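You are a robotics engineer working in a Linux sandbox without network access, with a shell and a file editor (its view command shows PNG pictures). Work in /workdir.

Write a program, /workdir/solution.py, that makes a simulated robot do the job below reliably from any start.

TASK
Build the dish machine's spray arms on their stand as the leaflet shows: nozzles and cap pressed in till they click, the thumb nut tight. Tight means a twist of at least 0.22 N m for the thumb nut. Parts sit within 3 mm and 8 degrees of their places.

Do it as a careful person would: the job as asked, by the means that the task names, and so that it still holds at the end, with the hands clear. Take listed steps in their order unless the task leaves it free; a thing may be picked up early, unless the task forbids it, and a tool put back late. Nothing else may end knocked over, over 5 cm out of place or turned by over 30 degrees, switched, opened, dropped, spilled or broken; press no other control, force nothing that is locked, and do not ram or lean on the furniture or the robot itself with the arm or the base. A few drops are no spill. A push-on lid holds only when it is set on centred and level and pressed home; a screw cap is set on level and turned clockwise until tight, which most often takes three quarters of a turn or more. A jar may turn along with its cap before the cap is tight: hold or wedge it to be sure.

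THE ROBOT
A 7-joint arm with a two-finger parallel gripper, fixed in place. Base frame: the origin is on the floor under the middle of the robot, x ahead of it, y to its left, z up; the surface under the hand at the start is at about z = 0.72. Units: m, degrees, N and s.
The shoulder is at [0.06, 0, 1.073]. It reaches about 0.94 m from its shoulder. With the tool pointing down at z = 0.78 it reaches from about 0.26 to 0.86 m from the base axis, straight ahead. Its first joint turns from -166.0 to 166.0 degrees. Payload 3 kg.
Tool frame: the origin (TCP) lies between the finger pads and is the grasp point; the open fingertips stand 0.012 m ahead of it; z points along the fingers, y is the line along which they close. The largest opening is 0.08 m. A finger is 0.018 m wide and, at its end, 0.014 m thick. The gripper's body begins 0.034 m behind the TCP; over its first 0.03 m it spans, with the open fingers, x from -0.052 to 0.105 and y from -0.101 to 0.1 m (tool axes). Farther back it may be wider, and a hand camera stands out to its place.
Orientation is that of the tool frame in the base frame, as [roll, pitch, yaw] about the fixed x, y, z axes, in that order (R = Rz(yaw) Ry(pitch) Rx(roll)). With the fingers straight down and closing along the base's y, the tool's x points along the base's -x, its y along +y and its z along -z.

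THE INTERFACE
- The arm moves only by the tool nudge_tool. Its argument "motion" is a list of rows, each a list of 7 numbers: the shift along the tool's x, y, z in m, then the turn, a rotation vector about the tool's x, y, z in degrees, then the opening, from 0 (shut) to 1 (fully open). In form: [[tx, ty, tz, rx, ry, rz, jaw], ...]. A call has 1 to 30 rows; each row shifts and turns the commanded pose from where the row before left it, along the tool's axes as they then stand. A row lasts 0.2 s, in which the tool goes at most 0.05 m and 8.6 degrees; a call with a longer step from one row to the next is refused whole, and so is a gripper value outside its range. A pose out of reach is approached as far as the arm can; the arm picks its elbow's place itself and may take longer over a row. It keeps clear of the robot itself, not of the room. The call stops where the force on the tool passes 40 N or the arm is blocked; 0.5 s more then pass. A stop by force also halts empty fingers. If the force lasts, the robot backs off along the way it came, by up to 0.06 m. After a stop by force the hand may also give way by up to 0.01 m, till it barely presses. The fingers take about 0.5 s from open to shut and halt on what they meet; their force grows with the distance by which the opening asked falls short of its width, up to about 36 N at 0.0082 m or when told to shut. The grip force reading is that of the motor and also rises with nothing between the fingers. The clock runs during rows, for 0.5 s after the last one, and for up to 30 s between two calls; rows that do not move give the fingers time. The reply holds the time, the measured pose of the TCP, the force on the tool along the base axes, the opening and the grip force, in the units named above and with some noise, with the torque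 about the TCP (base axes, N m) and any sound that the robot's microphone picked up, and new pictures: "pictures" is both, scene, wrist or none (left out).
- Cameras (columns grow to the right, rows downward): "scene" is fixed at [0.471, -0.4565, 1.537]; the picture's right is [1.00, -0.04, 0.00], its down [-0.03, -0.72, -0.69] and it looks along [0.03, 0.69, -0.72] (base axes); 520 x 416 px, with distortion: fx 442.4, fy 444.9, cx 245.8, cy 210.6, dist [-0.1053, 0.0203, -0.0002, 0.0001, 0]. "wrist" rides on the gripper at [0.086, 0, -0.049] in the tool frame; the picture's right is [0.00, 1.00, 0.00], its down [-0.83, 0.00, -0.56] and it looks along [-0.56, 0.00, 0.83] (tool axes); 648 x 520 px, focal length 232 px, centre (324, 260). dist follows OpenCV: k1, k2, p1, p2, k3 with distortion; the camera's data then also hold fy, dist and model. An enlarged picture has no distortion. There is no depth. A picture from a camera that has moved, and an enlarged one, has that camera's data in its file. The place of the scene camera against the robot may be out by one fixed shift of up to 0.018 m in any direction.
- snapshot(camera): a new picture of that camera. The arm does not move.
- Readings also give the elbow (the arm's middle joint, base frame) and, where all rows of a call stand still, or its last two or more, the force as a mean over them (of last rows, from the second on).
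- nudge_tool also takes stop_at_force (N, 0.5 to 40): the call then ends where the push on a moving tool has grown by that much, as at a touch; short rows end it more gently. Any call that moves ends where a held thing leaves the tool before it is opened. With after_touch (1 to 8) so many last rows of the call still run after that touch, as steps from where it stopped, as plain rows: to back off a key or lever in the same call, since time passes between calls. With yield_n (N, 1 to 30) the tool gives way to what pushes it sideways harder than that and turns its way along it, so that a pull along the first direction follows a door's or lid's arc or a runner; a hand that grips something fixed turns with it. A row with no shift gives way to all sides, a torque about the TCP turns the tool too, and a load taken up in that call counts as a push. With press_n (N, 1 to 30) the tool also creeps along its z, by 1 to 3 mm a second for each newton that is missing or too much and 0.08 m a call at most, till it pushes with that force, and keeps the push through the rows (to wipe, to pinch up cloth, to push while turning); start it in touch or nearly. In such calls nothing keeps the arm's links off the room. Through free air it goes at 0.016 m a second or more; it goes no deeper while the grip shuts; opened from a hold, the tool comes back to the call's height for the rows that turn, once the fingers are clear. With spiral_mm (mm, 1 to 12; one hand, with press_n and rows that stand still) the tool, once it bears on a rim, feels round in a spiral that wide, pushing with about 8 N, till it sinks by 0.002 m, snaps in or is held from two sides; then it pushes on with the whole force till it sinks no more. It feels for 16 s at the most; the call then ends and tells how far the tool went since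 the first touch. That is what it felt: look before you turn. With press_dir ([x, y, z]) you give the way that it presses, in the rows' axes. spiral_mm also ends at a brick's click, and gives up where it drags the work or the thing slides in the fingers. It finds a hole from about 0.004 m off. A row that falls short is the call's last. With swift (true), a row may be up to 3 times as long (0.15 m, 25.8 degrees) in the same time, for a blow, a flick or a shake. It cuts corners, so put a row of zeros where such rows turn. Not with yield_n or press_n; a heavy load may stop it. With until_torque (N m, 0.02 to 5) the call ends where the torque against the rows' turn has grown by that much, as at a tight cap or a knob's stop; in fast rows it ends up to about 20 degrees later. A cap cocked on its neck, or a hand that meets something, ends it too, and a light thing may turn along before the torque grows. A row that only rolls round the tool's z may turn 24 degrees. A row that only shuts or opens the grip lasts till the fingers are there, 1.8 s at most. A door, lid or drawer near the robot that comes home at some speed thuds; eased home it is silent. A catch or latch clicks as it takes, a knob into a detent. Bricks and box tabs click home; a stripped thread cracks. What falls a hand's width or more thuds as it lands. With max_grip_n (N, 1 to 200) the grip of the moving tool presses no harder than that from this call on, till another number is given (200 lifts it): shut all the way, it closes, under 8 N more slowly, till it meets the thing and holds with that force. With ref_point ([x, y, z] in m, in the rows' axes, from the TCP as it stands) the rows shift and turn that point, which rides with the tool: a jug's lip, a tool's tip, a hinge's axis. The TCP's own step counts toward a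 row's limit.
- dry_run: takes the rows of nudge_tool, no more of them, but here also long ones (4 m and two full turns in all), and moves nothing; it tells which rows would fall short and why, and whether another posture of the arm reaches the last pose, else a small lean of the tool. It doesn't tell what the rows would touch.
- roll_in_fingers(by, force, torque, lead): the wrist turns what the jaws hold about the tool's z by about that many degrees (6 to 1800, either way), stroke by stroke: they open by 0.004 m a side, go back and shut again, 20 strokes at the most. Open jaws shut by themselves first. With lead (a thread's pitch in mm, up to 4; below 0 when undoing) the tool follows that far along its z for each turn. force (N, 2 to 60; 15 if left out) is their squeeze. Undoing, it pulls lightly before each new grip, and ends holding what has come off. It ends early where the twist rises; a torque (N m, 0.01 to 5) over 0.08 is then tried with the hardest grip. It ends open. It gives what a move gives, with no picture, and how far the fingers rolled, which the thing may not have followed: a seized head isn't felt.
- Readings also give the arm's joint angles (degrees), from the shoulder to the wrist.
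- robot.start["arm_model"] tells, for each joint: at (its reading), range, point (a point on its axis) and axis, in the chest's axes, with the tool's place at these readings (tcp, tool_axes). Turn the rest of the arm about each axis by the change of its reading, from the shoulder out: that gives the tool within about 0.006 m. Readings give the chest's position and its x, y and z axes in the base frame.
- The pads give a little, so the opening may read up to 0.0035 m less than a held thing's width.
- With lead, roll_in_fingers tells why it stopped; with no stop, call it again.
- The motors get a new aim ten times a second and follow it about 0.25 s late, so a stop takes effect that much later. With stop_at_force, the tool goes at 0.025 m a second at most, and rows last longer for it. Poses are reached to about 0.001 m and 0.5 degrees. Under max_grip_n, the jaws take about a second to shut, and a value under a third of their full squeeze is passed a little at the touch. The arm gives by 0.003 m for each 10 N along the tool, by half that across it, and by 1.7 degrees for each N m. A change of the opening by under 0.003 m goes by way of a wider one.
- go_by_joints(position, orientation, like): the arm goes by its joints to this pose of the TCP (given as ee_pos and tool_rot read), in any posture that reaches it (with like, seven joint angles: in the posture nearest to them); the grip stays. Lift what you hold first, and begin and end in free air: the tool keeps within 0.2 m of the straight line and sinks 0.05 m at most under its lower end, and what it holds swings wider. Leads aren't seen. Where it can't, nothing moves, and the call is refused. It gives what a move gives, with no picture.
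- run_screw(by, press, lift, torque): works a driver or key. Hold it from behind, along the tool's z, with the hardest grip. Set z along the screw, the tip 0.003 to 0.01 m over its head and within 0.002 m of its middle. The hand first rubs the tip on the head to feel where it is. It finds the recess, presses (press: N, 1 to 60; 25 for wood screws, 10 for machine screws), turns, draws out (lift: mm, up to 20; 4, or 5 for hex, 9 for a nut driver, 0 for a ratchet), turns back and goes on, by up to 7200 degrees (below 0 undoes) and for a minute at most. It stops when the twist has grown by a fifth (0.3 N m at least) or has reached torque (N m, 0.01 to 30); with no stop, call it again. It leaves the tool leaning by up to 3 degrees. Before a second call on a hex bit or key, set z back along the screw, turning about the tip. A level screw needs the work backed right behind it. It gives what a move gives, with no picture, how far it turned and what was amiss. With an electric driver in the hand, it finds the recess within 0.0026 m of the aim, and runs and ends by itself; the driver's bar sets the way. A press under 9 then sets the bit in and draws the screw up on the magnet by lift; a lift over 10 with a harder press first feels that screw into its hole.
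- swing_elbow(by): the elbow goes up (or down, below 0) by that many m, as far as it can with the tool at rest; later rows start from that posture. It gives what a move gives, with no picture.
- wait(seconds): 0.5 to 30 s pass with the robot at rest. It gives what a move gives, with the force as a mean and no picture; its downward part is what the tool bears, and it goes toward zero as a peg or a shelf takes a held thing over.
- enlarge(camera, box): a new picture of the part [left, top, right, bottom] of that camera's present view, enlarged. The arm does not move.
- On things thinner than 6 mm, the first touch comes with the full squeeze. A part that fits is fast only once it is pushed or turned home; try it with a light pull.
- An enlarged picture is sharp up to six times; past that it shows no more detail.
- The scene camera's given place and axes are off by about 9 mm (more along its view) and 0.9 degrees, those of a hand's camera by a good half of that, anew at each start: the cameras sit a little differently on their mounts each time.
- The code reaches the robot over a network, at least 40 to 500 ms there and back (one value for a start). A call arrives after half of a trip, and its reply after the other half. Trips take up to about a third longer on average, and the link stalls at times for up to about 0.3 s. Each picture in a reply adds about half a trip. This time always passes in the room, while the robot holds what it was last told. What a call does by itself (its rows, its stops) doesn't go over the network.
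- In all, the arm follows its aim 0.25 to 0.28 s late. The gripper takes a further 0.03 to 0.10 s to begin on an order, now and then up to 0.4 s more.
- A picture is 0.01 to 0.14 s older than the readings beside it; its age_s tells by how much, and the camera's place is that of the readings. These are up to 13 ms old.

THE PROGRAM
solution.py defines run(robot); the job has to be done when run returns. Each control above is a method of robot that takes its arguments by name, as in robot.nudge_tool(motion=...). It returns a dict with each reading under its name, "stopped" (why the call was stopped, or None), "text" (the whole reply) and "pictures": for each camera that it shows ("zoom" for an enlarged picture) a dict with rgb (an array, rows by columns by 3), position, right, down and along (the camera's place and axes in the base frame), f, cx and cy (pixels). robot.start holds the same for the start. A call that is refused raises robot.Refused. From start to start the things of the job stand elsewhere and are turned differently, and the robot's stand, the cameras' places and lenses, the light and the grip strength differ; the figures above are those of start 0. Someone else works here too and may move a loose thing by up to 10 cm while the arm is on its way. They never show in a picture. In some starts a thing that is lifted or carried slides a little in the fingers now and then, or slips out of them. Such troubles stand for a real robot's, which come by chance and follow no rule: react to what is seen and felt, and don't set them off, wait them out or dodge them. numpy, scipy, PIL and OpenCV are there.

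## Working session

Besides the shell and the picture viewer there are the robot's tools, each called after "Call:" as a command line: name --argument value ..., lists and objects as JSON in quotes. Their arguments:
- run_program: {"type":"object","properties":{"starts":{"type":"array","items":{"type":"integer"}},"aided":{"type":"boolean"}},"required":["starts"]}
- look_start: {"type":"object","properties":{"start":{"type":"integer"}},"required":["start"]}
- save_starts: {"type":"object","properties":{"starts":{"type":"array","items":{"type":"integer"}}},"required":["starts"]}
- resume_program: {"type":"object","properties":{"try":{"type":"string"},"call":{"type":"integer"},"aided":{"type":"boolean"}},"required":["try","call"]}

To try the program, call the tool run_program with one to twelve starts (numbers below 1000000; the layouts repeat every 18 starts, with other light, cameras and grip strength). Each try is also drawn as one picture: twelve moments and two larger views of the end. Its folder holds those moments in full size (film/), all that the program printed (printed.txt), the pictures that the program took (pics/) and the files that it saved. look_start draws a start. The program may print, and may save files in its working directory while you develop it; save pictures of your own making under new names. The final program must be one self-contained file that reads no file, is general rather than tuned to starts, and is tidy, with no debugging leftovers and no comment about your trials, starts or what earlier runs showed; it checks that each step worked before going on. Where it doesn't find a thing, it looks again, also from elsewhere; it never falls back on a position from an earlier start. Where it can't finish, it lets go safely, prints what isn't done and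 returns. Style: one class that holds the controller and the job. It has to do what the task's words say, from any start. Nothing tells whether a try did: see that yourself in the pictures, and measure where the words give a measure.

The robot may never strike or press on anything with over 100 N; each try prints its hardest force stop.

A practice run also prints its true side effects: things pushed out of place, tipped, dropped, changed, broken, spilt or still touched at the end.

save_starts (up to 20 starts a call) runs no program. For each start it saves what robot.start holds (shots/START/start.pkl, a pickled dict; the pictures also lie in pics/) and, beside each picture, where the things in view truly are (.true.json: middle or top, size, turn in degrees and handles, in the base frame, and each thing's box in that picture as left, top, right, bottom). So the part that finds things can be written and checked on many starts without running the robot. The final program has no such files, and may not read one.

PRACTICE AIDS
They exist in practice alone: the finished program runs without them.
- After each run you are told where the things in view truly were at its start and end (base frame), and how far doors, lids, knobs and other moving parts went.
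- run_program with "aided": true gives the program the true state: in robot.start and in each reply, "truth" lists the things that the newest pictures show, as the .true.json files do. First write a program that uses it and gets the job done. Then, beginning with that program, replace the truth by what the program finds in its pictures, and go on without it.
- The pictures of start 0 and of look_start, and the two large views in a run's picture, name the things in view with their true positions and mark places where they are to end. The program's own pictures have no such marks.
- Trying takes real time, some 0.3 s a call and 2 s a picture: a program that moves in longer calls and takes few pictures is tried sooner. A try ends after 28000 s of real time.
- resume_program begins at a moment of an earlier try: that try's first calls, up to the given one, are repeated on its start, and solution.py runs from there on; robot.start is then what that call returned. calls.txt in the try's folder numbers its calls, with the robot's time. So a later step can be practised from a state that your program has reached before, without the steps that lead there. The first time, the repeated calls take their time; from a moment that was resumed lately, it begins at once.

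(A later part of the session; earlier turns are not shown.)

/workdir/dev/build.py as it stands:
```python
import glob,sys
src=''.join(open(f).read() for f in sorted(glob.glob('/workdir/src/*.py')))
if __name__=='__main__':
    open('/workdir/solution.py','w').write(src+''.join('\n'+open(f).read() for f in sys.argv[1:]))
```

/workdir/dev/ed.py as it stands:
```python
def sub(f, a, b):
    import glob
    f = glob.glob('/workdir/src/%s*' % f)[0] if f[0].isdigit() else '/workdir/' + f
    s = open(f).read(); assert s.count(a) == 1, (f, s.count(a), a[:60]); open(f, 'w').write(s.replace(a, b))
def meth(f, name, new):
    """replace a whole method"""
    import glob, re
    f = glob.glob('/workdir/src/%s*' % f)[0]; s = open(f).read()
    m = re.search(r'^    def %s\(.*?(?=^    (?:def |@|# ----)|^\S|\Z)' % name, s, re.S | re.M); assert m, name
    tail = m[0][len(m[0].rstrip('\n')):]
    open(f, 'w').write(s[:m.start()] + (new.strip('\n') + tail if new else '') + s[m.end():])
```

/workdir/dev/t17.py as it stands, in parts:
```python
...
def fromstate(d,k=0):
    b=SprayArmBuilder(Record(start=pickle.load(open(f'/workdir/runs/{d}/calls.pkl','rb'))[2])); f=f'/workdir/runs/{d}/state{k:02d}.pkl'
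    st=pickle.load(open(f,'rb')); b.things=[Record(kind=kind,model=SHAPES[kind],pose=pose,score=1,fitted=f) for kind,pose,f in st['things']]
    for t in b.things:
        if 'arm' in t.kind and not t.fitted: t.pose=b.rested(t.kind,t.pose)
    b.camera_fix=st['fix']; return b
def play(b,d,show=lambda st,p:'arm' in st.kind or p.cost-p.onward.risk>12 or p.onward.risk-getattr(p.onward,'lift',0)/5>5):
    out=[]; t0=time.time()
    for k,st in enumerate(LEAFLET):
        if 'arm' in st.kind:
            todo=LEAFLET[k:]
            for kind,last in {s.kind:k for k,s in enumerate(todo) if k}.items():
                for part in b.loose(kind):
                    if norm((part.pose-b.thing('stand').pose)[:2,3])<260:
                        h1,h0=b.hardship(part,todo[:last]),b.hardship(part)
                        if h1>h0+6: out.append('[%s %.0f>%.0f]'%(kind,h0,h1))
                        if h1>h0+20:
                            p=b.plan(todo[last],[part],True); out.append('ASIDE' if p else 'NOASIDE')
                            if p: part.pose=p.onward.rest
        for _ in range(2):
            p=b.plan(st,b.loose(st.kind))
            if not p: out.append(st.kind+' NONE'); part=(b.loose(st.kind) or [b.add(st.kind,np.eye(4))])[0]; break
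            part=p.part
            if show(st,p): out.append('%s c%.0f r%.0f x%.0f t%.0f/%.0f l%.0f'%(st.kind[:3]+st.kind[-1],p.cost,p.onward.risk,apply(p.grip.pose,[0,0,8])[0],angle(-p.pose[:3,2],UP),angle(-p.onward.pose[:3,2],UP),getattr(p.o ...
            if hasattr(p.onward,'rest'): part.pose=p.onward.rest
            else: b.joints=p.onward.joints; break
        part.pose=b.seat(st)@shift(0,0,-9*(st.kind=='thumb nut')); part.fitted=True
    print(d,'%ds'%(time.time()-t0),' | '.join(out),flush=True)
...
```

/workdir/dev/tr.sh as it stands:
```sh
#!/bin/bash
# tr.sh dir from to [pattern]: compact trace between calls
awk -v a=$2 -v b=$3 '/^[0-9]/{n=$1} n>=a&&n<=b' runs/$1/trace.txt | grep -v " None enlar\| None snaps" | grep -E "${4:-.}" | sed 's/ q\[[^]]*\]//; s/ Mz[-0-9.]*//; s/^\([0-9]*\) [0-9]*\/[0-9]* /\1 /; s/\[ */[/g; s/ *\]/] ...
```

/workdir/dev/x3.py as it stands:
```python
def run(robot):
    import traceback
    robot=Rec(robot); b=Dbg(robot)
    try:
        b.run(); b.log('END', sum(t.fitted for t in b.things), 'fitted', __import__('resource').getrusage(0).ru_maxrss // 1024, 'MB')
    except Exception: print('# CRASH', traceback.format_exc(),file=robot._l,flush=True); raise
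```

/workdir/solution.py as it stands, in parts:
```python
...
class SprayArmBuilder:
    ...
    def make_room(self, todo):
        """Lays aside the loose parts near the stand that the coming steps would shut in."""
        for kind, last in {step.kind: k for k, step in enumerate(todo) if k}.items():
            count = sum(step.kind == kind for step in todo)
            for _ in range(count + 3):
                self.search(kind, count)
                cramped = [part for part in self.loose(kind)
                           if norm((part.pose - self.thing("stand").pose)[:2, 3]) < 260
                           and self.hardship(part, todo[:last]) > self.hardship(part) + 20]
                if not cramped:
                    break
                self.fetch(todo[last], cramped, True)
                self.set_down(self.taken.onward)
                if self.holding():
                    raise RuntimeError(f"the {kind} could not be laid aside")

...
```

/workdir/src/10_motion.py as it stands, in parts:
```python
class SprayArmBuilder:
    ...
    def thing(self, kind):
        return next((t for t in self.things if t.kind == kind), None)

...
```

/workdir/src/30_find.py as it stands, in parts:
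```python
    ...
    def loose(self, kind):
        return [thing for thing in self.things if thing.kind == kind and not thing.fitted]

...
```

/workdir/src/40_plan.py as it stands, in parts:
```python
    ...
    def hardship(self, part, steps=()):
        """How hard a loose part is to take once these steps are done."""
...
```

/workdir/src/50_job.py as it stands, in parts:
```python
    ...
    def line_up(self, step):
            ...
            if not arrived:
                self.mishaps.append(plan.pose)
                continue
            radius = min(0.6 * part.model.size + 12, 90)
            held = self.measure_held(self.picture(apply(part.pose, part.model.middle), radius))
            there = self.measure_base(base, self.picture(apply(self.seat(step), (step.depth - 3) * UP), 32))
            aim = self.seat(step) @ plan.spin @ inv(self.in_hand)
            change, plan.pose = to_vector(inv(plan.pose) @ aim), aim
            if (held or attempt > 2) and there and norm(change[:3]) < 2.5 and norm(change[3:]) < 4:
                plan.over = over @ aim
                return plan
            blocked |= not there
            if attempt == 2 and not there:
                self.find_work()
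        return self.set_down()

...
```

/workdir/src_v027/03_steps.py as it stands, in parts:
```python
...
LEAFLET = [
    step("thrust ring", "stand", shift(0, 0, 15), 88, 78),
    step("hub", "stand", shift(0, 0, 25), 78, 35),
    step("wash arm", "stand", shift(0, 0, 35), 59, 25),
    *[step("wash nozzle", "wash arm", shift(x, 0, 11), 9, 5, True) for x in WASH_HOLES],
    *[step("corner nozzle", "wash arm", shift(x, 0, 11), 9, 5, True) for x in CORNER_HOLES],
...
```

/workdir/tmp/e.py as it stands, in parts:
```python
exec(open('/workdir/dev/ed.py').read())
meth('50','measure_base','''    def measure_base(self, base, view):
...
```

View /workdir/runs/032_start120/film.png

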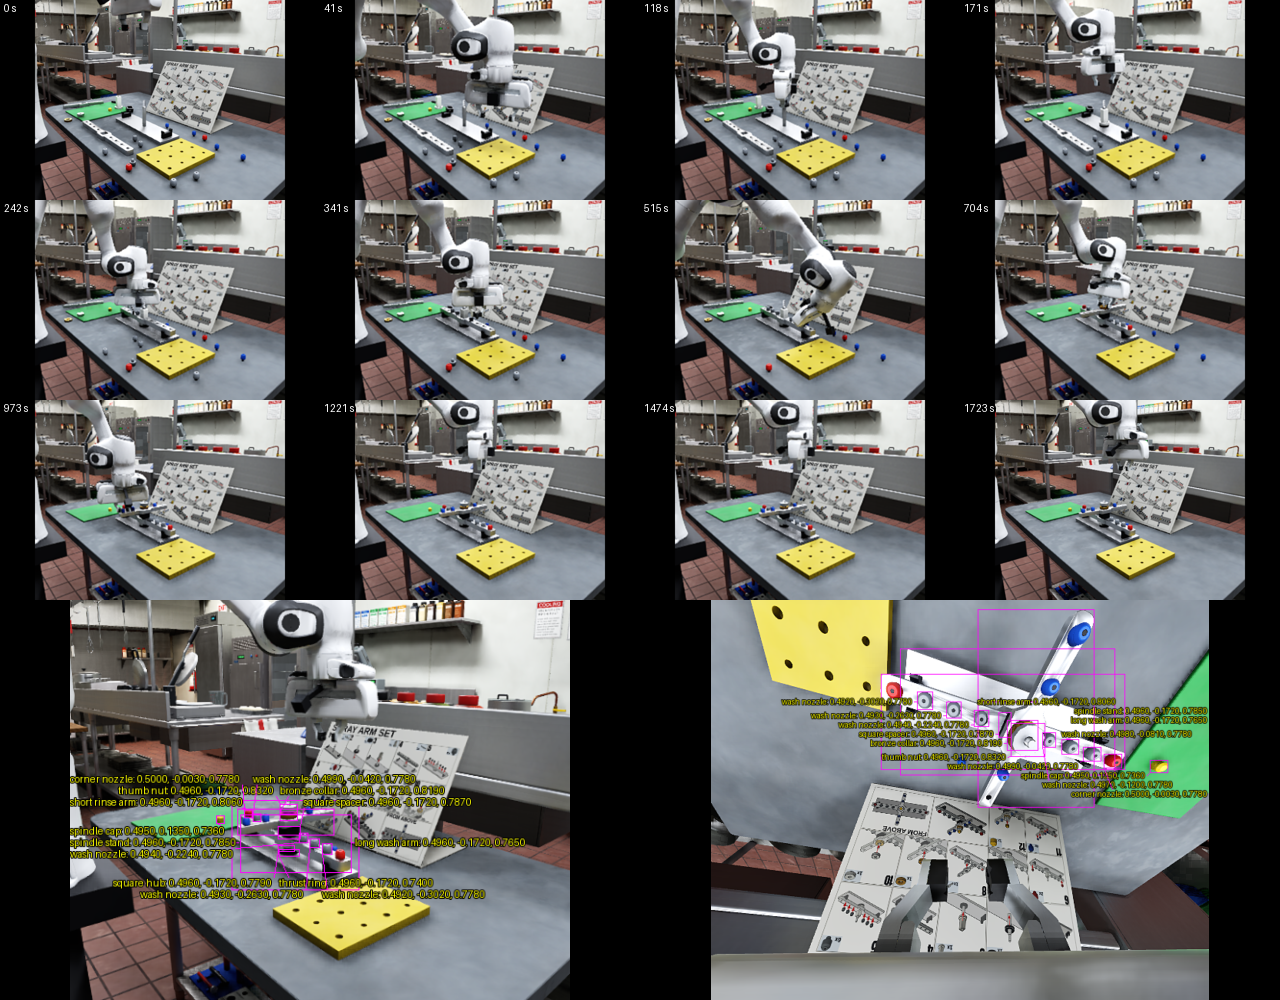

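```bash
cd /workdir && nproc; cat > dev/t29.py <<'E'
exec(open('/workdir/dev/t17.py').read().split("if __name__")[0])
for d in sys.argv[1:]:
    try: b=fromstate(d,2)
    except Exception as e: continue
    todo=LEAFLET[2:]; out=[]
    for kind,last in {s.kind:k for k,s in enumerate(todo) if k}.items():
        for part in b.loose(kind):
            if norm((part.pose-b.thing('stand').pose)[:2,3])<260:
                h1,h0=b.hardship(part,todo[:last]),b.hardship(part)
                if h1>h0+1.5 or h0>10: out.append('%s %.0f>%.0f'%(kind[:5],h0,h1))
    print(int(d.split('start')[1])%18,d,' | '.join(out),flush=True)
E
ls runs | grep -E "^0(28|29|30|31|32)" | xargs -n 5 -P 4 python3 dev/t29.py | sort -n
```

```text
2
0 030_start90 cap 1>7
0 032_start108 cap 1>8
1 028_start73 
1 030_start91 
2 028_start74 wash  1>4
2 030_start92 wash  1>4
2 032_start110 wash  1>5
3 028_start75 wash  1>4
3 030_start93 
4 028_start76 cap 1>12
4 030_start94 cap 1>12
5 028_start77 corne 1>4
5 030_start95 corne 1>4
6 028_start78 
6 030_start96 
7 028_start79 wash  1>4
7 031_start97 wash  1>3
8 028_start80 
8 031_start98 
9 029_start81 space 2>7
9 031_start99 space 2>6
9 032_start117 space 2>5
10 029_start82 rinse 1>6
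10 031_start100 rinse 1>6
11 029_start83 corne 1>6
11 031_start101 corne 1>5
12 029_start84 
12 031_start102 
12 032_start120 rinse 1>15
13 029_start85 thumb 1>9
13 032_start103 thumb 1>8 | rinse 2>4 | rinse 1>4
14 029_start86 rinse 1>7
14 031_start104 rinse 1>7
14 032_start122 rinse 1>7
15 029_start87 wash  54>54
15 032_start105 wash  50>48
16 029_start88 
16 032_start106 
17 030_start89 
17 031_start89 
```

```bash
cd /workdir && bash dev/tr.sh 032_start122 228 262 | cut -c1-170; echo; bash dev/tr.sh 032_start122 364 392 | cut -c1-170
```

```text
228 441.7 travel<approach p[583. 39.9 785.2] r[180. -50.1 54.5] F[-0.3 0.3 0.8] w40.1
 # refit examine corner nozzle 0.84 at [588.1 47.5 729.4] d [0. 0. -0.] [-0. 0. 0.1] tilt 90
 # plan corner nozzle 0.9s cost 27.0 grip 21.5 risk 0.9 open 9 tilt 50 lift 3.7 [582.5 40.1 735.6]
230 444.9 fetch p[581.8 41. 763.5] r[180. -50.1 53.5] F[0.1 0.5 0.4] w28.0
231 447.1 lower<fetch p[583.4 40.5 736.5] r[180. -50.1 53.5] F[0.4 0.4 0.2] w28.0
232 448.3 fetch p[583.3 40.5 736.] r[180. -50.1 53.5] F[0.6 0.4 0.9] w17.5
233 449.7 fetch p[582.9 42.5 760.6] r[180. -50. 53.5] F[-0.4 0.6 -0.2] w17.5
234 451.1 travel<line_up p[582.2 41.2 811.] r[180. -50. 53.5] F[0.5 -0.3 -0.2] w17.5
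235 458.4 go_by travel<line_up p[634.9 298.5 837.] r[180. 40. -32.7] F[0.4 -0.2 -0.2] w17.5
236 460.0 travel<line_up p[634.6 297.1 812.7] r[-179.9 39.9 -32.7] F[0. 0.1 -0.5] w17.5
 # held corner nozzle 0.72 d [-0.6 0.3 -0.] [-0. -1.8 0.]
 # refit measure_base wash arm 0.76 at [515.3 426.5 765.1] d [0.3 -0.4 0.5] [0. 0. -0.1] tilt 0
 # aim [634.9 298.3 786.] lift 4.5
239 462.7 insert<put p[635.8 297.5 801.9] r[-179.9 38. -32.7] F[0.1 0.4 -0.3] w17.5
240 463.7 go_by insert<put p[635. 298.4 798.4] r[-179.9 38. -32.7] F[0.2 0.2 0.] w17.5
241 466.5 press<insert p[635.6 298.4 795.2] r[-179.7 38. -32.6] F[-0.1 0.7 8.2] w17.5
242 467.7 insert<put p[635.4 299.8 810.4] r[-179.9 38. -32.7] F[-0.8 0.3 0.2] w17.5
 # insert corner nozzle FAILED False [0.5 1.5 24.4] [-0.8 0.3 0.2]
243 468.8 travel<line_up p[634.7 301.6 833.4] r[180. 38. -32.7] F[-0.3 -0.4 -0.4] w17.5
244 470.4 go_by travel<line_up p[635.4 301.4 836.3] r[-179.8 38.3 -2.4] F[0.4 -0.1 0.2] w17.5
245 472.1 travel<line_up p[637.1 301.3 811.9] r[-179.7 38.3 -2.4] F[0.6 0.1 -0.4] w17.5
 # held corner nozzle 0.76 d [0.1 -0.1 -0.] [0. -0. -0.]
 # refit measure_base wash arm 0.78 at [515.1 426.7 765.1] d [-0.2 0.2 0.5] [-0. -0. 0.1] tilt 0
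 # aim [635.9 302. 786.] lift 4.7
248 474.8 insert<put p[637.1 301.7 802.] r[-179.7 38.3 -2.4] F[0.1 -0.2 0.4] w17.5
249 475.8 go_by insert<put p[636.2 301.5 798.5] r[-179.7 38.3 -2.4] F[-0.1 0. 0.5] w17.5
250 478.6 press<insert p[635.6 302.2 790.5] r[-179.7 38.4 -2.4] F[-3.2 -1.3 9.] w17.5
 # insert corner nozzle OK False [-0.3 0.2 4.5] [-3.2 -1.3 9.]
251 480.1 let_go<put p[635.5 302.2 790.5] r[-179.7 38.3 -2.4] F[-0.2 -0.2 1.2] w17.5
252 481.7 let_go<put p[635.5 302.2 790.5] r[-179.7 38.3 -2.5] F[0.5 -0.1 0.1] w26.7
253 483.1 let_go<put p[634.8 301.1 822.2] r[-179.7 38.2 -2.4] F[0.5 0.9 -0.6] w26.7
 # PRESS HOME
254 485.6 go_by travel<press_home p[629.8 301.3 847.5] r[180. 0.1 27.5] F[0.2 -1.1 0.3] w26.7
255 487.2 travel<press_home p[629.3 301.7 823.2] r[180. 0.2 27.5] F[0.2 -0.2 -0.2] w26.7
256 488.9 press_home<put p[629.2 301.7 813.] r[180. 0.1 27.5] F[0.1 -0.5 -1.] w0.0
257 491.3 press<press_home p[629.6 302.3 801.9] r[180. 0. 27.5] F[-4.1 -1.2 14.3] w0.0 HEARD:snap
258 492.7 press_home<put p[628.6 301.1 824.4] r[180. -0.2 27.5] F[-0.1 0.9 0.] w40.0
 # refit seated corner nozzle 0.85 at [629.2 302.2 776.8] d [0. 0.2 -0.9] [-0.3 0.2 -0.] tilt 0
 # STEP 10 corner nozzle call 259
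 # plan corner nozzle 69.8s cost 32.6 grip 30.5 risk 0.3 open 14 tilt 25 lift -1 [609.4 72.3 736.3]
260 525.6 go_by travel<approach p[609.5 72. 786.5] r[179.7 25.1 -111.7] F[0.1 -0.3 -0.3] w40.0
261 527.0 travel<approach p[609.5 72.3 786.5] r[179.8 25. -111.5] F[-0.1 0.5 -0.1] w40.0
 # refit examine corner nozzle 0.75 at [610.6 75.5 732.] d [0.1 0.2 0.] [0. 0. -3.3] tilt 180
 # plan corner nozzle 5.4s cost 31.8 grip 30.5 risk 0.3 open 14 tilt 25 lift -1 [609.6 72.7 736.3]

364 708.3 fetch p[158.5 602.3 744.3] r[179.9 -0.1 17.] F[-0.9 -0.4 -0.5] w35.4
365 709.7 fetch p[158.4 602. 769.4] r[179.8 0. 17.] F[-0.2 -0.4 -0.8] w35.4
366 712.7 go_by travel<line_up p[514.7 428.1 900.4] r[179.8 0. 12.4] F[-0.5 -0.4 -0.8] w35.4
367 714.8 travel<line_up p[514.7 428. 900.4] r[179.8 0. 12.4] F[-0.5 0. -1.1] w35.4
 # held thumb nut 0.76 d [-0.3 0.3 -0.1] [-0. -1.1 -0.]
 # refit measure_base stand 0.64 at [515.7 428.6 786.9] d [1.1 1.5 -0.2] [0. 0. -0.] tilt 0
 # aim [515.8 429. 848.8] lift 0.0
370 717.7 insert<put p[516.6 428.3 874.] r[-179.9 -0.9 12.4] F[-0.1 -1. -0.7] w35.4
371 718.7 go_by insert<put p[516. 429.2 870.2] r[-179.9 -0.9 12.4] F[-0.3 -0.3 -2.2] w35.4
372 720.5 lower<insert p[516. 428.7 865.5] r[-179.9 -0.9 12.4] F[-1.1 -0.7 0.1] w35.4 STOPPED:stopped in row 5: the force on the tool changed by as much as was aske
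373 722.0 lower<insert p[516.3 429. 865.4] r[179.6 -1.1 12.4] F[-0.7 -1.5 0.8] w35.6 STOPPED:stopped in row 4: the force on the tool changed by as much as was aske
374 723.7 lower<insert p[516.3 428.7 864.2] r[179.6 -1.1 12.4] F[-0.2 -0.8 -0.6] w35.5 STOPPED:stopped in row 4: the force on the tool changed by as much as was aske
375 725.0 insert<put p[515.2 428.3 900.] r[179.6 -1.1 12.4] F[-0.7 0.2 -0.6] w35.5
 # insert thumb nut FAILED False [-0.6 -0.7 51.2] [-0.7 0.2 -0.6]
376 726.8 go_by travel<line_up p[516.1 429.1 900.6] r[179.7 -1.1 -17.2] F[0.1 0.6 -0.1] w35.5
377 728.2 travel<line_up p[516.1 428.9 901.] r[179.7 -1.1 -17.7] F[0.3 0. -0.9] w35.5
 # held thumb nut 0.77 d [-0.6 -0.1 -0.] [0.1 -5.8 -0.]
 # refit measure_base stand 0.75 at [514.8 427.5 787.4] d [-0.9 -1.1 0.3] [0. -0. -0.] tilt 0
380 730.6 travel<line_up p[513.6 427.5 901.2] r[179.9 -7. -17.3] F[-0.1 -0.6 0.] w35.5
 # held thumb nut 0.79 d [-0.1 0. -0.1] [0.1 -0. -0.]
 # refit measure_base stand 0.75 at [514.7 427.5 787.3] d [-0.1 -0. 0.2] [0. -0. -0.] tilt 0
 # aim [514.8 427.8 848.7] lift 0.0
383 733.4 insert<put p[516.6 426.5 872.9] r[179.9 -6.9 -17.3] F[0.3 -0.3 -1.1] w35.5
384 734.4 go_by insert<put p[514.9 427.9 869.5] r[179.8 -6.9 -17.3] F[0.2 -0.1 -1.4] w35.5
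385 738.0 lower<insert p[515. 427.7 849.5] r[179.9 -7. -17.3] F[0.3 2.8 -1.1] w35.5 STOPPED:stopped in row 11: the force on the tool changed by as much as was ask
 # insert thumb nut OK False [0.2 -0.1 0.8] [0.3 2.8 -1.1]
386 739.5 let_go<put p[515. 427.7 849.5] r[179.9 -7. -17.3] F[0.6 2.4 -1.7] w35.5
387 741.1 let_go<put p[515.2 427.3 849.5] r[179.9 -7. -17.8] F[0.1 0.2 0.] w43.5
388 742.7 let_go<put p[515.9 426.3 878.5] r[180. -7. -17.8] F[-0.1 0.7 0.4] w43.5
 # refit seated thumb nut 0.78 at [514.8 427.3 841.2] d [0.1 -0.2 0.6] [0.7 0.6 0.4] tilt 1
390 744.5 travel<tighten p[516.5 424.8 901.5] r[179.9 -6.9 -18.3] F[0.2 -0.1 -0.1] w43.5
391 747.1 go_by travel<tighten p[514.6 427.7 898.8] r[-179.9 0. 42.9] F[-0.5 1. 0.8] w43.5
392 748.6 travel<tighten p[514.3 426.5 872.8] r[-179.9 0. 42.8] F[-0.2 -0.3 0.] w43.5
```

```bash
cd /workdir && python3 - <<'E'
exec(open('dev/ed.py').read())
sub('50','self.hardship(part) + 20]','self.hardship(part) + 8]')
E
python3 dev/build.py dev/rec.py dev/x3.py; grep -n "hardship(part) +" solution.py; sed -i 's/h1>h0+20/h1>h0+8/' dev/t17.py; python3 dev/t17.py 032_start120 & python3 dev/t17.py 030_start94; wait; bash dev/tr.sh 032_start110 466 500 | cut -c1-170
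```

```text
1360:                           and self.hardship(part, todo[:last]) > self.hardship(part) + 8]
030_start94 38s [cap 1>12] | ASIDE | wasm c13 r0 x-15 t30/30 l0 | rinm c5 r0 x0 t19/0 l0
032_start120 91s [rinse nozzle 1>14] | ASIDE | wasm c14 r0 x-15 t30/30 l0 | wase c34 r1 x1 t45/25 l-1 | wase c24 r1 x1 t45/45 l4 | rinm c5 r0 x0 t10/0 l2
 # refit examine rinse nozzle 0.78 at [192.1 633.8 735.9] d [0. 0.4 -0.] [-0. -0. -0.] tilt 90
 # plan rinse nozzle 0.4s cost 27.6 grip 26.0 risk 1.5 open 14 tilt 25 lift 4.4 [192.3 640.7 746.4]
467 834.8 fetch p[192.1 641.3 773.7] r[179.9 24.9 88.5] F[-0.2 0.4 0.3] w30.6
468 836.9 lower<fetch p[192. 640.4 747.2] r[179.8 24.8 88.5] F[-0.9 -0.1 0.7] w30.6
469 838.1 fetch p[191.9 640.3 747.2] r[179.8 24.8 88.5] F[0. 1.3 0.4] w14.0
470 839.5 fetch p[191.7 641.1 771.7] r[179.8 24.8 88.5] F[0.6 -0.4 0.6] w14.0
471 845.4 go_by travel<line_up p[324. 315.3 900.2] r[179.5 -64.9 -46.7] F[-1.2 0.4 -0.1] w14.0
472 847.1 travel<line_up p[324.6 315.2 850.] r[179.4 -65.1 -46.7] F[0.5 -0.2 0.4] w14.0
 # held rinse nozzle 0.71 d [-0.2 -0.2 0.5] [-0. 0. -0.1]
 # refit measure_base rinse arm 0.21 at [404.8 375. 806.6] d [0. 0. 0.] [0. 0. -0.] tilt 0
475 849.3 travel<line_up p[324.6 315.2 850.1] r[179.4 -65.1 -46.7] F[0.1 -0.1 -0.6] w14.0
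 # held rinse nozzle 0.70 d [-0.3 0. 0.2] [-0. -0.2 -0.1]
 # refit measure_base rinse arm 0.21 at [404.8 375. 806.6] d [0. 0. 0.] [0. 0. -0.] tilt 0
478 851.6 travel<line_up p[323.6 315.4 850.2] r[179.4 -65.1 -46.7] F[0.8 0.1 0.1] w14.0
 # held rinse nozzle 0.72 d [-0.2 0. 0.1] [-0. -0.1 -0.1]
 # refit measure_base rinse arm 0.23 at [404.8 375. 806.6] d [0. 0. 0.] [0. 0. -0.] tilt 0
 # FIND WORK
481 853.5 travel<look p[323.7 314.7 873.8] r[179.3 -65.1 -46.6] F[-0.1 -0.6 0.2] w14.0
482 856.9 go_by travel<look p[360.5 375.2 1027.5] r[179.9 -0.2 180.] F[-0.2 -0.7 1.4] w14.0
483 858.3 travel<look p[360.4 375.2 1027.5] r[-180. -0.2 -179.9] F[-0.7 -0.3 0.5] w14.0
485 861.6 go_by travel<look p[393.6 332. 1027.9] r[179.9 -0.1 -105.3] F[1. -0.4 0.4] w14.0
486 862.9 travel<look p[393.6 332. 1027.9] r[180. -0.1 -104.8] F[-0.1 0.9 -0.6] w14.0
 # refit find_work stand 0.54 at [405.4 375.1 787.1] d [0.8 0.1 -0.] [-0. 0. -0.1] tilt 0
 # refit find_work wash arm 0.57 at [404.8 374.2 764.6] d [-1.4 0.1 0.] [0. -0. 0.2] tilt 0
 # refit find_work rinse arm 0.62 at [405.5 374.6 806.6] d [-0. -0.4 -0.] [-0. -0. 0.5] tilt 0
488 866.0 go_by travel<line_up p[324.5 314.6 876.2] r[-179.9 -65.6 -47.] F[0.2 -0.6 0.5] w14.0
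489 867.5 travel<line_up p[324.9 314.6 850.9] r[-179.9 -65.5 -47.1] F[0.2 0.5 -0.6] w14.0
 # held rinse nozzle 0.72 d [-0.2 -0. 0.1] [-0. -0.1 -0.]
 # refit measure_base rinse arm 0.30 at [405.5 374.6 806.6] d [0. 0. 0.] [0. 0. 0.] tilt 0
492 869.7 travel<line_up p[324.9 314.6 851.] r[-179.9 -65.5 -47.1] F[0. 0. -0.4] w14.0
 # held rinse nozzle 0.71 d [-0.1 -0. 0.1] [-0. -0.1 -0.]
 # refit measure_base rinse arm 0.30 at [405.5 374.7 806.6] d [-0.1 0.1 -0.] [0. 0. 0.] tilt 0
 # aim [324.7 314.4 825.3] lift 3.7
495 872.1 insert<put p[324.5 314.8 841.4] r[-179.9 -65.5 -47.1] F[0.3 0.1 0.] w14.0
496 873.0 go_by insert<put p[324.4 314.7 837.4] r[-179.9 -65.5 -47.1] F[0.3 0.5 0.] w14.0
497 875.7 press<insert p[324.7 314.6 827.3] r[-179.8 -65.8 -47.2] F[-0.6 -2.1 9.4] w14.0
 # insert rinse nozzle OK False [0. 0.2 2.] [-0.6 -2.1 9.4]
498 877.2 let_go<put p[324.5 314.3 827.9] r[-179.8 -65.7 -47.2] F[-1. 0.4 -2.7] w14.0
499 879.0 let_go<put p[324.5 313.8 828.7] r[-179.8 -65.7 -46.7] F[-0.3 -0.1 0.7] w24.1
500 880.3 let_go<put p[325.6 312.9 859.7] r[-179.9 -65.7 -46.7] F[-0.3 -0.6 0.2] w24.1
 # PRESS HOME
```

```bash
cd /workdir && python3 - <<'E'
exec(open('dev/ed.py').read())
sub('50','if (held or attempt > 2) and there and norm','if ((held and there) or attempt > 2) and norm')
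E
python3 dev/build.py dev/rec.py dev/x3.py; rm -rf runs/02[0-5]*; df -h /workdir | tail -1
```

```text
/dev/vda        252G  9.3G   72G  12% /
```

Call:
run_program --starts '[138,112,121,126,107,109,111,113]'

```text
start 138: the program ran to its end; ended at 728 s after 307 calls; force stops 0; side effects: none; picture: runs/033_start138/film.png
truly, at the start (base frame, m): spindle stand middle [0.496, -0.172, 0.785], turned -91.0 degrees; thrust ring middle [0.602, 0.269, 0.731], turned -10.0 degrees; square hub middle [0.559, 0.152, 0.763], turned 79.0 degrees; long wash arm middle [0.314, -0.147, 0.73], turned -89.0 degrees; square spacer middle [0.581, 0.074, 0.737], turned 159.0 degrees; short rinse arm middle [0.428, 0.336, 0.733], turned 161.0 degrees; bronze collar middle [0.265, 0.138, 0.725], turned -4.0 degrees; thumb nut middle [0.333, 0.145, 0.736], turned -74.0 degrees; spindle cap middle [0.495, 0.135, 0.736], turned -63.0 degrees; wash nozzle middle [0.378, -0.572, 0.732], turned -3.0 degrees; wash nozzle middle [0.283, -0.396, 0.732], turned 48.0 degrees; wash nozzle middle [0.248, -0.282, 0.732], turned 30.0 degrees; wash nozzle middle [0.39, -0.253, 0.732], turned 5.0 degrees; wash nozzle middle [0.377, -0.307, 0.732], turned 83.0 degrees; wash nozzle middle [0.306, -0.555, 0.732], turned -180.0 degrees; corner nozzle middle [0.255, -0.417, 0.732], turned 135.0 degrees
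truly, at the end (base frame, m): spindle stand middle [0.496, -0.172, 0.785], turned -91.0 degrees; thrust ring middle [0.496, -0.171, 0.74], turned -106.0 degrees; square hub middle [0.557, -0.149, 0.747], turned 8.0 degrees; long wash arm middle [0.314, -0.147, 0.73], turned -89.0 degrees; square spacer middle [0.581, 0.074, 0.737], turned 159.0 degrees; short rinse arm middle [0.428, 0.336, 0.733], turned 161.0 degrees; bronze collar middle [0.265, 0.138, 0.725], turned -4.0 degrees; thumb nut middle [0.333, 0.145, 0.736], turned -74.0 degrees; spindle cap middle [0.494, 0.135, 0.736], turned -63.0 degrees; wash nozzle middle [0.378, -0.572, 0.732], turned -3.0 degrees; wash nozzle middle [0.283, -0.396, 0.732], turned 48.0 degrees; wash nozzle middle [0.248, -0.282, 0.732], turned 30.0 degrees; wash nozzle middle [0.39, -0.253, 0.732], turned 5.0 degrees; wash nozzle middle [0.377, -0.307, 0.732], turned 83.0 degrees; wash nozzle middle [0.306, -0.555, 0.732], turned -180.0 degrees; corner nozzle middle [0.255, -0.417, 0.732], turned 135.0 degrees
Stopped: no hub is to be seen. Not done: hub, wash arm, wash nozzle, wash nozzle, wash nozzle, wash nozzle, wash nozzle, wash nozzle, corner nozzle, corner nozzle, spacer, rinse arm, collar, thumb nut, rinse nozzle, rinse nozzle, rinse nozzle, rinse nozzle, cap.

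start 112: the program ran to its end; ended at 808 s after 547 calls; force stops 0; side effects: none; picture: runs/033_start112/film.png
truly, at the start (base frame, m): spindle stand middle [0.449, 0.464, 0.785], turned -45.0 degrees; thrust ring middle [0.238, 0.654, 0.733], turned 15.0 degrees; square hub middle [0.315, 0.712, 0.763], turned -51.0 degrees; long wash arm middle [0.305, 0.31, 0.73], turned -49.0 degrees; square spacer middle [0.094, 0.79, 0.732], turned 156.0 degrees; short rinse arm middle [0.175, 0.622, 0.736], turned -46.0 degrees; bronze collar middle [0.202, 0.776, 0.733], turned -142.0 degrees; thumb nut middle [0.104, 0.486, 0.728], turned 113.0 degrees; spindle cap middle [0.321, 0.619, 0.729], turned -110.0 degrees; wash nozzle middle [0.61, 0.429, 0.732], turned 82.0 degrees; wash nozzle middle [0.795, 0.227, 0.732], turned 21.0 degrees; wash nozzle middle [0.701, 0.337, 0.732], turned 65.0 degrees; wash nozzle middle [0.551, 0.066, 0.732], turned 73.0 degrees; wash nozzle middle [0.772, 0.296, 0.732], turned 26.0 degrees; wash nozzle middle [0.414, 0.29, 0.732], turned 40.0 degrees; corner nozzle middle [0.477, 0.08, 0.732], turned 156.0 degrees
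truly, at the end (base frame, m): spindle stand middle [0.449, 0.464, 0.785], turned -45.0 degrees; thrust ring middle [0.449, 0.464, 0.74], turned -36.0 degrees; square hub middle [0.449, 0.464, 0.779], turned -47.0 degrees; long wash arm middle [0.449, 0.464, 0.765], turned -45.0 degrees; square spacer middle [0.449, 0.464, 0.787], turned 133.0 degrees; short rinse arm middle [0.449, 0.464, 0.806], turned -139.0 degrees; bronze collar middle [0.449, 0.464, 0.819], turned -118.0 degrees; thumb nut middle [0.449, 0.464, 0.832], turned -10.0 degrees; spindle cap middle [0.449, 0.464, 0.85], turned -92.0 degrees; wash nozzle middle [0.486, 0.427, 0.778], turned 0.0 degrees; wash nozzle middle [0.541, 0.371, 0.778], turned -14.0 degrees; wash nozzle middle [0.513, 0.399, 0.778], turned 109.0 degrees; wash nozzle middle [0.385, 0.528, 0.778], turned 138.0 degrees; wash nozzle middle [0.358, 0.556, 0.778], turned 31.0 degrees; wash nozzle middle [0.413, 0.501, 0.778], turned 164.0 degrees; corner nozzle middle [0.568, 0.343, 0.778], turned 177.0 degrees
The spray arms are built.

start 121: the program ran to its end; ended at 881 s after 491 calls; force stops 0; side effects: none; picture: runs/033_start121/film.png
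truly, at the start (base frame, m): spindle stand middle [0.478, -0.09, 0.785], turned -90.0 degrees; thrust ring middle [0.601, -0.004, 0.725], turned -131.0 degrees; square hub middle [0.478, 0.287, 0.763], turned 133.0 degrees; long wash arm middle [0.313, -0.097, 0.73], turned -90.0 degrees; square spacer middle [0.579, 0.265, 0.74], turned 48.0 degrees; short rinse arm middle [0.463, 0.376, 0.735], turned -177.0 degrees; bronze collar middle [0.246, 0.125, 0.725], turned -168.0 degrees; thumb nut middle [0.463, 0.119, 0.728], turned -27.0 degrees; spindle cap middle [0.277, 0.39, 0.729], turned 84.0 degrees; wash nozzle middle [0.274, -0.433, 0.732], turned 7.0 degrees; wash nozzle middle [0.401, -0.223, 0.732], turned -153.0 degrees; wash nozzle middle [0.24, -0.065, 0.732], turned -156.0 degrees; wash nozzle middle [0.617, -0.273, 0.732], turned 10.0 degrees; wash nozzle middle [0.443, -0.575, 0.732], turned -112.0 degrees; wash nozzle middle [0.607, -0.469, 0.732], turned 148.0 degrees; corner nozzle middle [0.585, -0.227, 0.732], turned 2.0 degrees
truly, at the end (base frame, m): spindle stand middle [0.478, -0.09, 0.785], turned -90.0 degrees; long wash arm middle [0.478, -0.09, 0.765], turned -90.0 degrees; square spacer middle [0.478, -0.09, 0.787], turned -2.0 degrees; short rinse arm middle [0.478, -0.09, 0.806], turned 176.0 degrees; bronze collar middle [0.478, -0.09, 0.819], turned 139.0 degrees; thumb nut middle [0.478, -0.09, 0.832], turned -166.0 degrees; spindle cap middle [0.478, -0.09, 0.85], turned -73.0 degrees; wash nozzle middle [0.478, -0.038, 0.778], turned -135.0 degrees; wash nozzle middle [0.478, -0.181, 0.778], turned -125.0 degrees; wash nozzle middle [0.478, 0.04, 0.778], turned -92.0 degrees; wash nozzle middle [0.478, -0.142, 0.778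], turned -34.0 degrees; wash nozzle middle [0.478, 0.001, 0.778], turned -126.0 degrees; wash nozzle middle [0.478, -0.22, 0.778], turned -150.0 degrees; corner nozzle middle [0.478, -0.259, 0.778], turned 8.0 degrees; rinse nozzle middle [0.577, -0.097, 0.817], turned -106.0 degrees; rinse nozzle middle [0.378, -0.083, 0.818], turned -180.0 degrees
The spray arms are built.

start 126: the program ran to its end; ended at 866 s after 541 calls; force stops 0; side effects: none; picture: runs/033_start126/film.png
truly, at the start (base frame, m): spindle stand middle [0.471, 0.339, 0.785], turned -45.0 degrees; thrust ring middle [0.086, 0.473, 0.733], turned 105.0 degrees; square hub middle [0.206, 0.417, 0.763], turned 20.0 degrees; long wash arm middle [0.358, 0.217, 0.73], turned -45.0 degrees; square spacer middle [0.352, 0.558, 0.74], turned -166.0 degrees; short rinse arm middle [0.146, 0.731, 0.733], turned 179.0 degrees; bronze collar middle [0.289, 0.643, 0.733], turned 163.0 degrees; thumb nut middle [0.173, 0.561, 0.736], turned 119.0 degrees; spindle cap middle [0.313, 0.462, 0.729], turned -22.0 degrees; wash nozzle middle [0.645, 0.39, 0.732], turned -150.0 degrees; wash nozzle middle [0.422, 0.077, 0.732], turned -136.0 degrees; wash nozzle middle [0.655, -0.092, 0.732], turned -144.0 degrees; wash nozzle middle [0.762, 0.206, 0.729], turned 168.0 degrees; wash nozzle middle [0.875, 0.138, 0.732], turned 112.0 degrees; wash nozzle middle [0.853, 0.012, 0.732], turned 40.0 degrees; corner nozzle middle [0.55, -0.052, 0.732], turned -140.0 degrees
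truly, at the end (base frame, m): spindle stand middle [0.471, 0.339, 0.785], turned -45.0 degrees; thrust ring middle [0.471, 0.338, 0.74], turned 88.0 degrees; square hub middle [0.471, 0.338, 0.779], turned -47.0 degrees; long wash arm middle [0.471, 0.338, 0.765], turned -45.0 degrees; square spacer middle [0.471, 0.339, 0.787], turned 133.0 degrees; short rinse arm middle [0.471, 0.338, 0.806], turned 41.0 degrees; bronze collar middle [0.471, 0.339, 0.819], turned 81.0 degrees; thumb nut middle [0.471, 0.339, 0.832], turned 32.0 degrees; spindle cap middle [0.471, 0.339, 0.85], turned -68.0 degrees; wash nozzle middle [0.535, 0.274, 0.778], turned -106.0 degrees; wash nozzle middle [0.435, 0.375, 0.778], turned 22.0 degrees; wash nozzle middle [0.508, 0.302, 0.778], turned -154.0 degrees; wash nozzle middle [0.38, 0.431, 0.778], turned 150.0 degrees; wash nozzle middle [0.563, 0.246, 0.778], turned 109.0 degrees; wash nozzle middle [0.407, 0.403, 0.778], turned 30.0 degrees; corner nozzle middle [0.352, 0.458, 0.778], turned -105.0 degrees
The spray arms are built.

start 107: the program ran to its end; ended at 773 s after 499 calls; force stops 0; side effects: none; picture: runs/033_start107/film.png
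truly, at the start (base frame, m): spindle stand middle [0.601, 0.067, 0.785], turned -84.0 degrees; thrust ring middle [0.368, 0.474, 0.725], turned -77.0 degrees; square hub middle [0.56, 0.394, 0.763], turned -148.0 degrees; long wash arm middle [0.408, 0.06, 0.73], turned -90.0 degrees; square spacer middle [0.535, 0.587, 0.732], turned 62.0 degrees; short rinse arm middle [0.566, 0.47, 0.736], turned -5.0 degrees; bronze collar middle [0.361, 0.324, 0.725], turned 109.0 degrees; thumb nut middle [0.442, 0.323, 0.736], turned 112.0 degrees; spindle cap middle [0.674, 0.404, 0.736], turned 81.0 degrees; wash nozzle middle [0.358, 0.157, 0.732], turned -14.0 degrees; wash nozzle middle [0.47, -0.379, 0.732], turned -150.0 degrees; wash nozzle middle [0.469, -0.064, 0.732], turned 160.0 degrees; wash nozzle middle [0.746, -0.058, 0.732], turned -134.0 degrees; wash nozzle middle [0.357, -0.087, 0.732], turned 48.0 degrees; wash nozzle middle [0.547, -0.396, 0.732], turned 98.0 degrees; corner nozzle middle [0.711, -0.386, 0.732], turned -143.0 degrees
truly, at the end (base frame, m): spindle stand middle [0.601, 0.067, 0.785], turned -84.0 degrees; thrust ring middle [0.601, 0.067, 0.74], turned -175.0 degrees; square hub middle [0.601, 0.067, 0.779], turned -176.0 degrees; long wash arm middle [0.601, 0.066, 0.765], turned -85.0 degrees; square spacer middle [0.601, 0.067, 0.787], turned 4.0 degrees; short rinse arm middle [0.601, 0.067, 0.806], turned 3.0 degrees; bronze collar middle [0.601, 0.067, 0.819], turned 90.0 degrees; thumb nut middle [0.601, 0.067, 0.832], turned -13.0 degrees; spindle cap middle [0.601, 0.067, 0.85], turned 118.0 degrees; wash nozzle middle [0.596, 0.118, 0.778], turned 121.0 degrees; wash nozzle middle [0.589, 0.196, 0.778], turned -10.0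 degrees; wash nozzle middle [0.606, 0.015, 0.778], turned 116.0 degrees; wash nozzle middle [0.609, -0.024, 0.778], turned -106.0 degrees; wash nozzle middle [0.613, -0.063, 0.778], turned 16.0 degrees; wash nozzle middle [0.592, 0.157, 0.778], turned -165.0 degrees; corner nozzle middle [0.585, 0.235, 0.778], turned -51.0 degrees
The spray arms are built.

start 109: the program ran to its end; ended at 755 s after 492 calls; force stops 0; side effects: none; picture: runs/033_start109/film.png
truly, at the start (base frame, m): spindle stand middle [0.452, 0.358, 0.785], turned -46.0 degrees; thrust ring middle [0.147, 0.389, 0.73], turned 171.0 degrees; square hub middle [0.202, 0.482, 0.763], turned 160.0 degrees; long wash arm middle [0.372, 0.222, 0.73], turned -41.0 degrees; square spacer middle [0.332, 0.612, 0.74], turned 152.0 degrees; short rinse arm middle [0.091, 0.538, 0.736], turned -131.0 degrees; bronze collar middle [0.203, 0.709, 0.73], turned 22.0 degrees; thumb nut middle [0.221, 0.566, 0.736], turned -76.0 degrees; spindle cap middle [0.044, 0.585, 0.729], turned 31.0 degrees; wash nozzle middle [0.432, 0.074, 0.732], turned -158.0 degrees; wash nozzle middle [0.637, 0.241, 0.732], turned 7.0 degrees; wash nozzle middle [0.766, 0.211, 0.732], turned 9.0 degrees; wash nozzle middle [0.505, 0.045, 0.732], turned 159.0 degrees; wash nozzle middle [0.509, -0.023, 0.732], turned -133.0 degrees; wash nozzle middle [0.743, 0.172, 0.732], turned -92.0 degrees; corner nozzle middle [0.587, 0.38, 0.732], turned 127.0 degrees
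truly, at the end (base frame, m): spindle stand middle [0.452, 0.358, 0.785], turned -46.0 degrees; thrust ring middle [0.452, 0.358, 0.74], turned 141.0 degrees; long wash arm middle [0.451, 0.358, 0.765], turned -46.0 degrees; square spacer middle [0.452, 0.358, 0.787], turned 133.0 degrees; short rinse arm middle [0.452, 0.358, 0.806], turned -139.0 degrees; bronze collar middle [0.452, 0.359, 0.819], turned -31.0 degrees; thumb nut middle [0.452, 0.358, 0.832], turned -156.0 degrees; spindle cap middle [0.452, 0.358, 0.85], turned 31.0 degrees; wash nozzle middle [0.415, 0.395, 0.778], turned 12.0 degrees; wash nozzle middle [0.542, 0.265, 0.778], turned 29.0 degrees; wash nozzle middle [0.361, 0.451, 0.778], turned -12.0 degrees; wash nozzle middle [0.515, 0.293, 0.778], turned -138.0 degrees; wash nozzle middle [0.488, 0.321, 0.778], turned -90.0 degrees; wash nozzle middle [0.388, 0.423, 0.778], turned -29.0 degrees; corner nozzle middle [0.569, 0.237, 0.778], turned 135.0 degrees; corner nozzle middle [0.334, 0.479, 0.778], turned 77.0 degrees
The spray arms are built.

start 111: the program ran to its end; ended at 793 s after 510 calls; force stops 0; side effects: none; picture: runs/033_start111/film.png
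truly, at the start (base frame, m): spindle stand middle [0.467, 0.468, 0.785], turned -43.0 degrees; thrust ring middle [0.303, 0.782, 0.725], turned 90.0 degrees; square hub middle [0.261, 0.57, 0.76], turned 140.0 degrees; long wash arm middle [0.322, 0.341, 0.73], turned -42.0 degrees; square spacer middle [0.184, 0.594, 0.74], turned -116.0 degrees; short rinse arm middle [0.054, 0.727, 0.734], turned 81.0 degrees; bronze collar middle [0.25, 0.313, 0.725], turned -73.0 degrees; thumb nut middle [0.296, 0.666, 0.736], turned -11.0 degrees; wash nozzle middle [0.524, 0.09, 0.732], turned 76.0 degrees; wash nozzle middle [0.746, 0.047, 0.732], turned 24.0 degrees; wash nozzle middle [0.547, 0.271, 0.732], turned 135.0 degrees; wash nozzle middle [0.467, 0.295, 0.732], turned 33.0 degrees; wash nozzle middle [0.693, 0.379, 0.732], turned 137.0 degrees; wash nozzle middle [0.654, 0.432, 0.732], turned 142.0 degrees; corner nozzle middle [0.299, 0.252, 0.732], turned -115.0 degrees; corner nozzle middle [0.552, 0.537, 0.732], turned -23.0 degrees
truly, at the end (base frame, m): spindle stand middle [0.467, 0.468, 0.785], turned -43.0 degrees; thrust ring middle [0.467, 0.468, 0.74], turned 66.0 degrees; square hub middle [0.467, 0.467, 0.779], turned 136.0 degrees; long wash arm middle [0.467, 0.467, 0.765], turned -43.0 degrees; square spacer middle [0.467, 0.468, 0.787], turned -134.0 degrees; short rinse arm middle [0.467, 0.467, 0.806], turned 44.0 degrees; bronze collar middle [0.467, 0.468, 0.819], turned -104.0 degrees; thumb nut middle [0.467, 0.468, 0.832], turned -120.0 degrees; spindle cap middle [0.467, 0.468, 0.85], turned -119.0 degrees; wash nozzle middle [0.399, 0.529, 0.778], turned 140.0 degrees; wash nozzle middle [0.562, 0.38, 0.778], turned 90.0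 degrees; wash nozzle middle [0.371, 0.555, 0.778], turned 170.0 degrees; wash nozzle middle [0.428, 0.503, 0.778], turned 138.0 degrees; wash nozzle middle [0.505, 0.432, 0.778], turned 83.0 degrees; wash nozzle middle [0.534, 0.406, 0.778], turned -175.0 degrees; corner nozzle middle [0.591, 0.353, 0.778], turned -68.0 degrees
The spray arms are built.

start 113: the program ran to its end; ended at 641 s after 369 calls; force stops 0; side effects: none; picture: runs/033_start113/film.png
truly, at the start (base frame, m): spindle stand middle [0.402, 0.399, 0.785], turned -44.0 degrees; thrust ring middle [0.276, 0.698, 0.733], turned 53.0 degrees; square hub middle [0.209, 0.618, 0.763], turned 175.0 degrees; long wash arm middle [0.284, 0.32, 0.73], turned -46.0 degrees; square spacer middle [0.443, 0.543, 0.732], turned 23.0 degrees; short rinse arm middle [-0.009, 0.697, 0.733], turned 5.0 degrees; bronze collar middle [0.131, 0.643, 0.733], turned -101.0 degrees; thumb nut middle [0.082, 0.446, 0.728], turned -142.0 degrees; spindle cap middle [0.176, 0.761, 0.736], turned -91.0 degrees; wash nozzle middle [0.288, 0.222, 0.732], turned 143.0 degrees; wash nozzle middle [0.452, 0.089, 0.732], turned -154.0 degrees; wash nozzle middle [0.596, -0.038, 0.732], turned 167.0 degrees; wash nozzle middle [0.678, 0.038, 0.732], turned 144.0 degrees; wash nozzle middle [0.42, 0.143, 0.732], turned 165.0 degrees; wash nozzle middle [0.731, 0.283, 0.732], turned 111.0 degrees; corner nozzle middle [0.598, 0.39, 0.732], turned -67.0 degrees
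truly, at the end (base frame, m): spindle stand middle [0.402, 0.399, 0.785], turned -44.0 degrees; thrust ring middle [0.402, 0.399, 0.74], turned 76.0 degrees; square hub middle [0.402, 0.399, 0.779], turned 136.0 degrees; long wash arm middle [0.401, 0.399, 0.765], turned -44.0 degrees; square spacer middle [0.443, 0.543, 0.732], turned 23.0 degrees; short rinse arm middle [-0.009, 0.697, 0.733], turned 5.0 degrees; bronze collar middle [0.131, 0.643, 0.733], turned -101.0 degrees; thumb nut middle [0.082, 0.446, 0.728], turned -142.0 degrees; spindle cap middle [0.176, 0.761, 0.736], turned -91.0 degrees; wash nozzle middle [0.364, 0.435, 0.778], turned -149.0 degrees; wash nozzle middle [0.467, 0.335, 0.778], turned -102.0 degrees; wash nozzle middle [0.565, 0.309, 0.73], turned -41.0 degrees; wash nozzle middle [0.336, 0.462, 0.778], turned -176.0 degrees; wash nozzle middle [0.439, 0.362, 0.778], turned 152.0 degrees; wash nozzle middle [0.495, 0.308, 0.778], turned 176.0 degrees; corner nozzle middle [0.598, 0.39, 0.732], turned -67.0 degrees
Stopped: no wash nozzle is to be seen. Not done: wash nozzle, corner nozzle, corner nozzle, spacer, rinse arm, collar, thumb nut, rinse nozzle, rinse nozzle, rinse nozzle, rinse nozzle, cap.
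```

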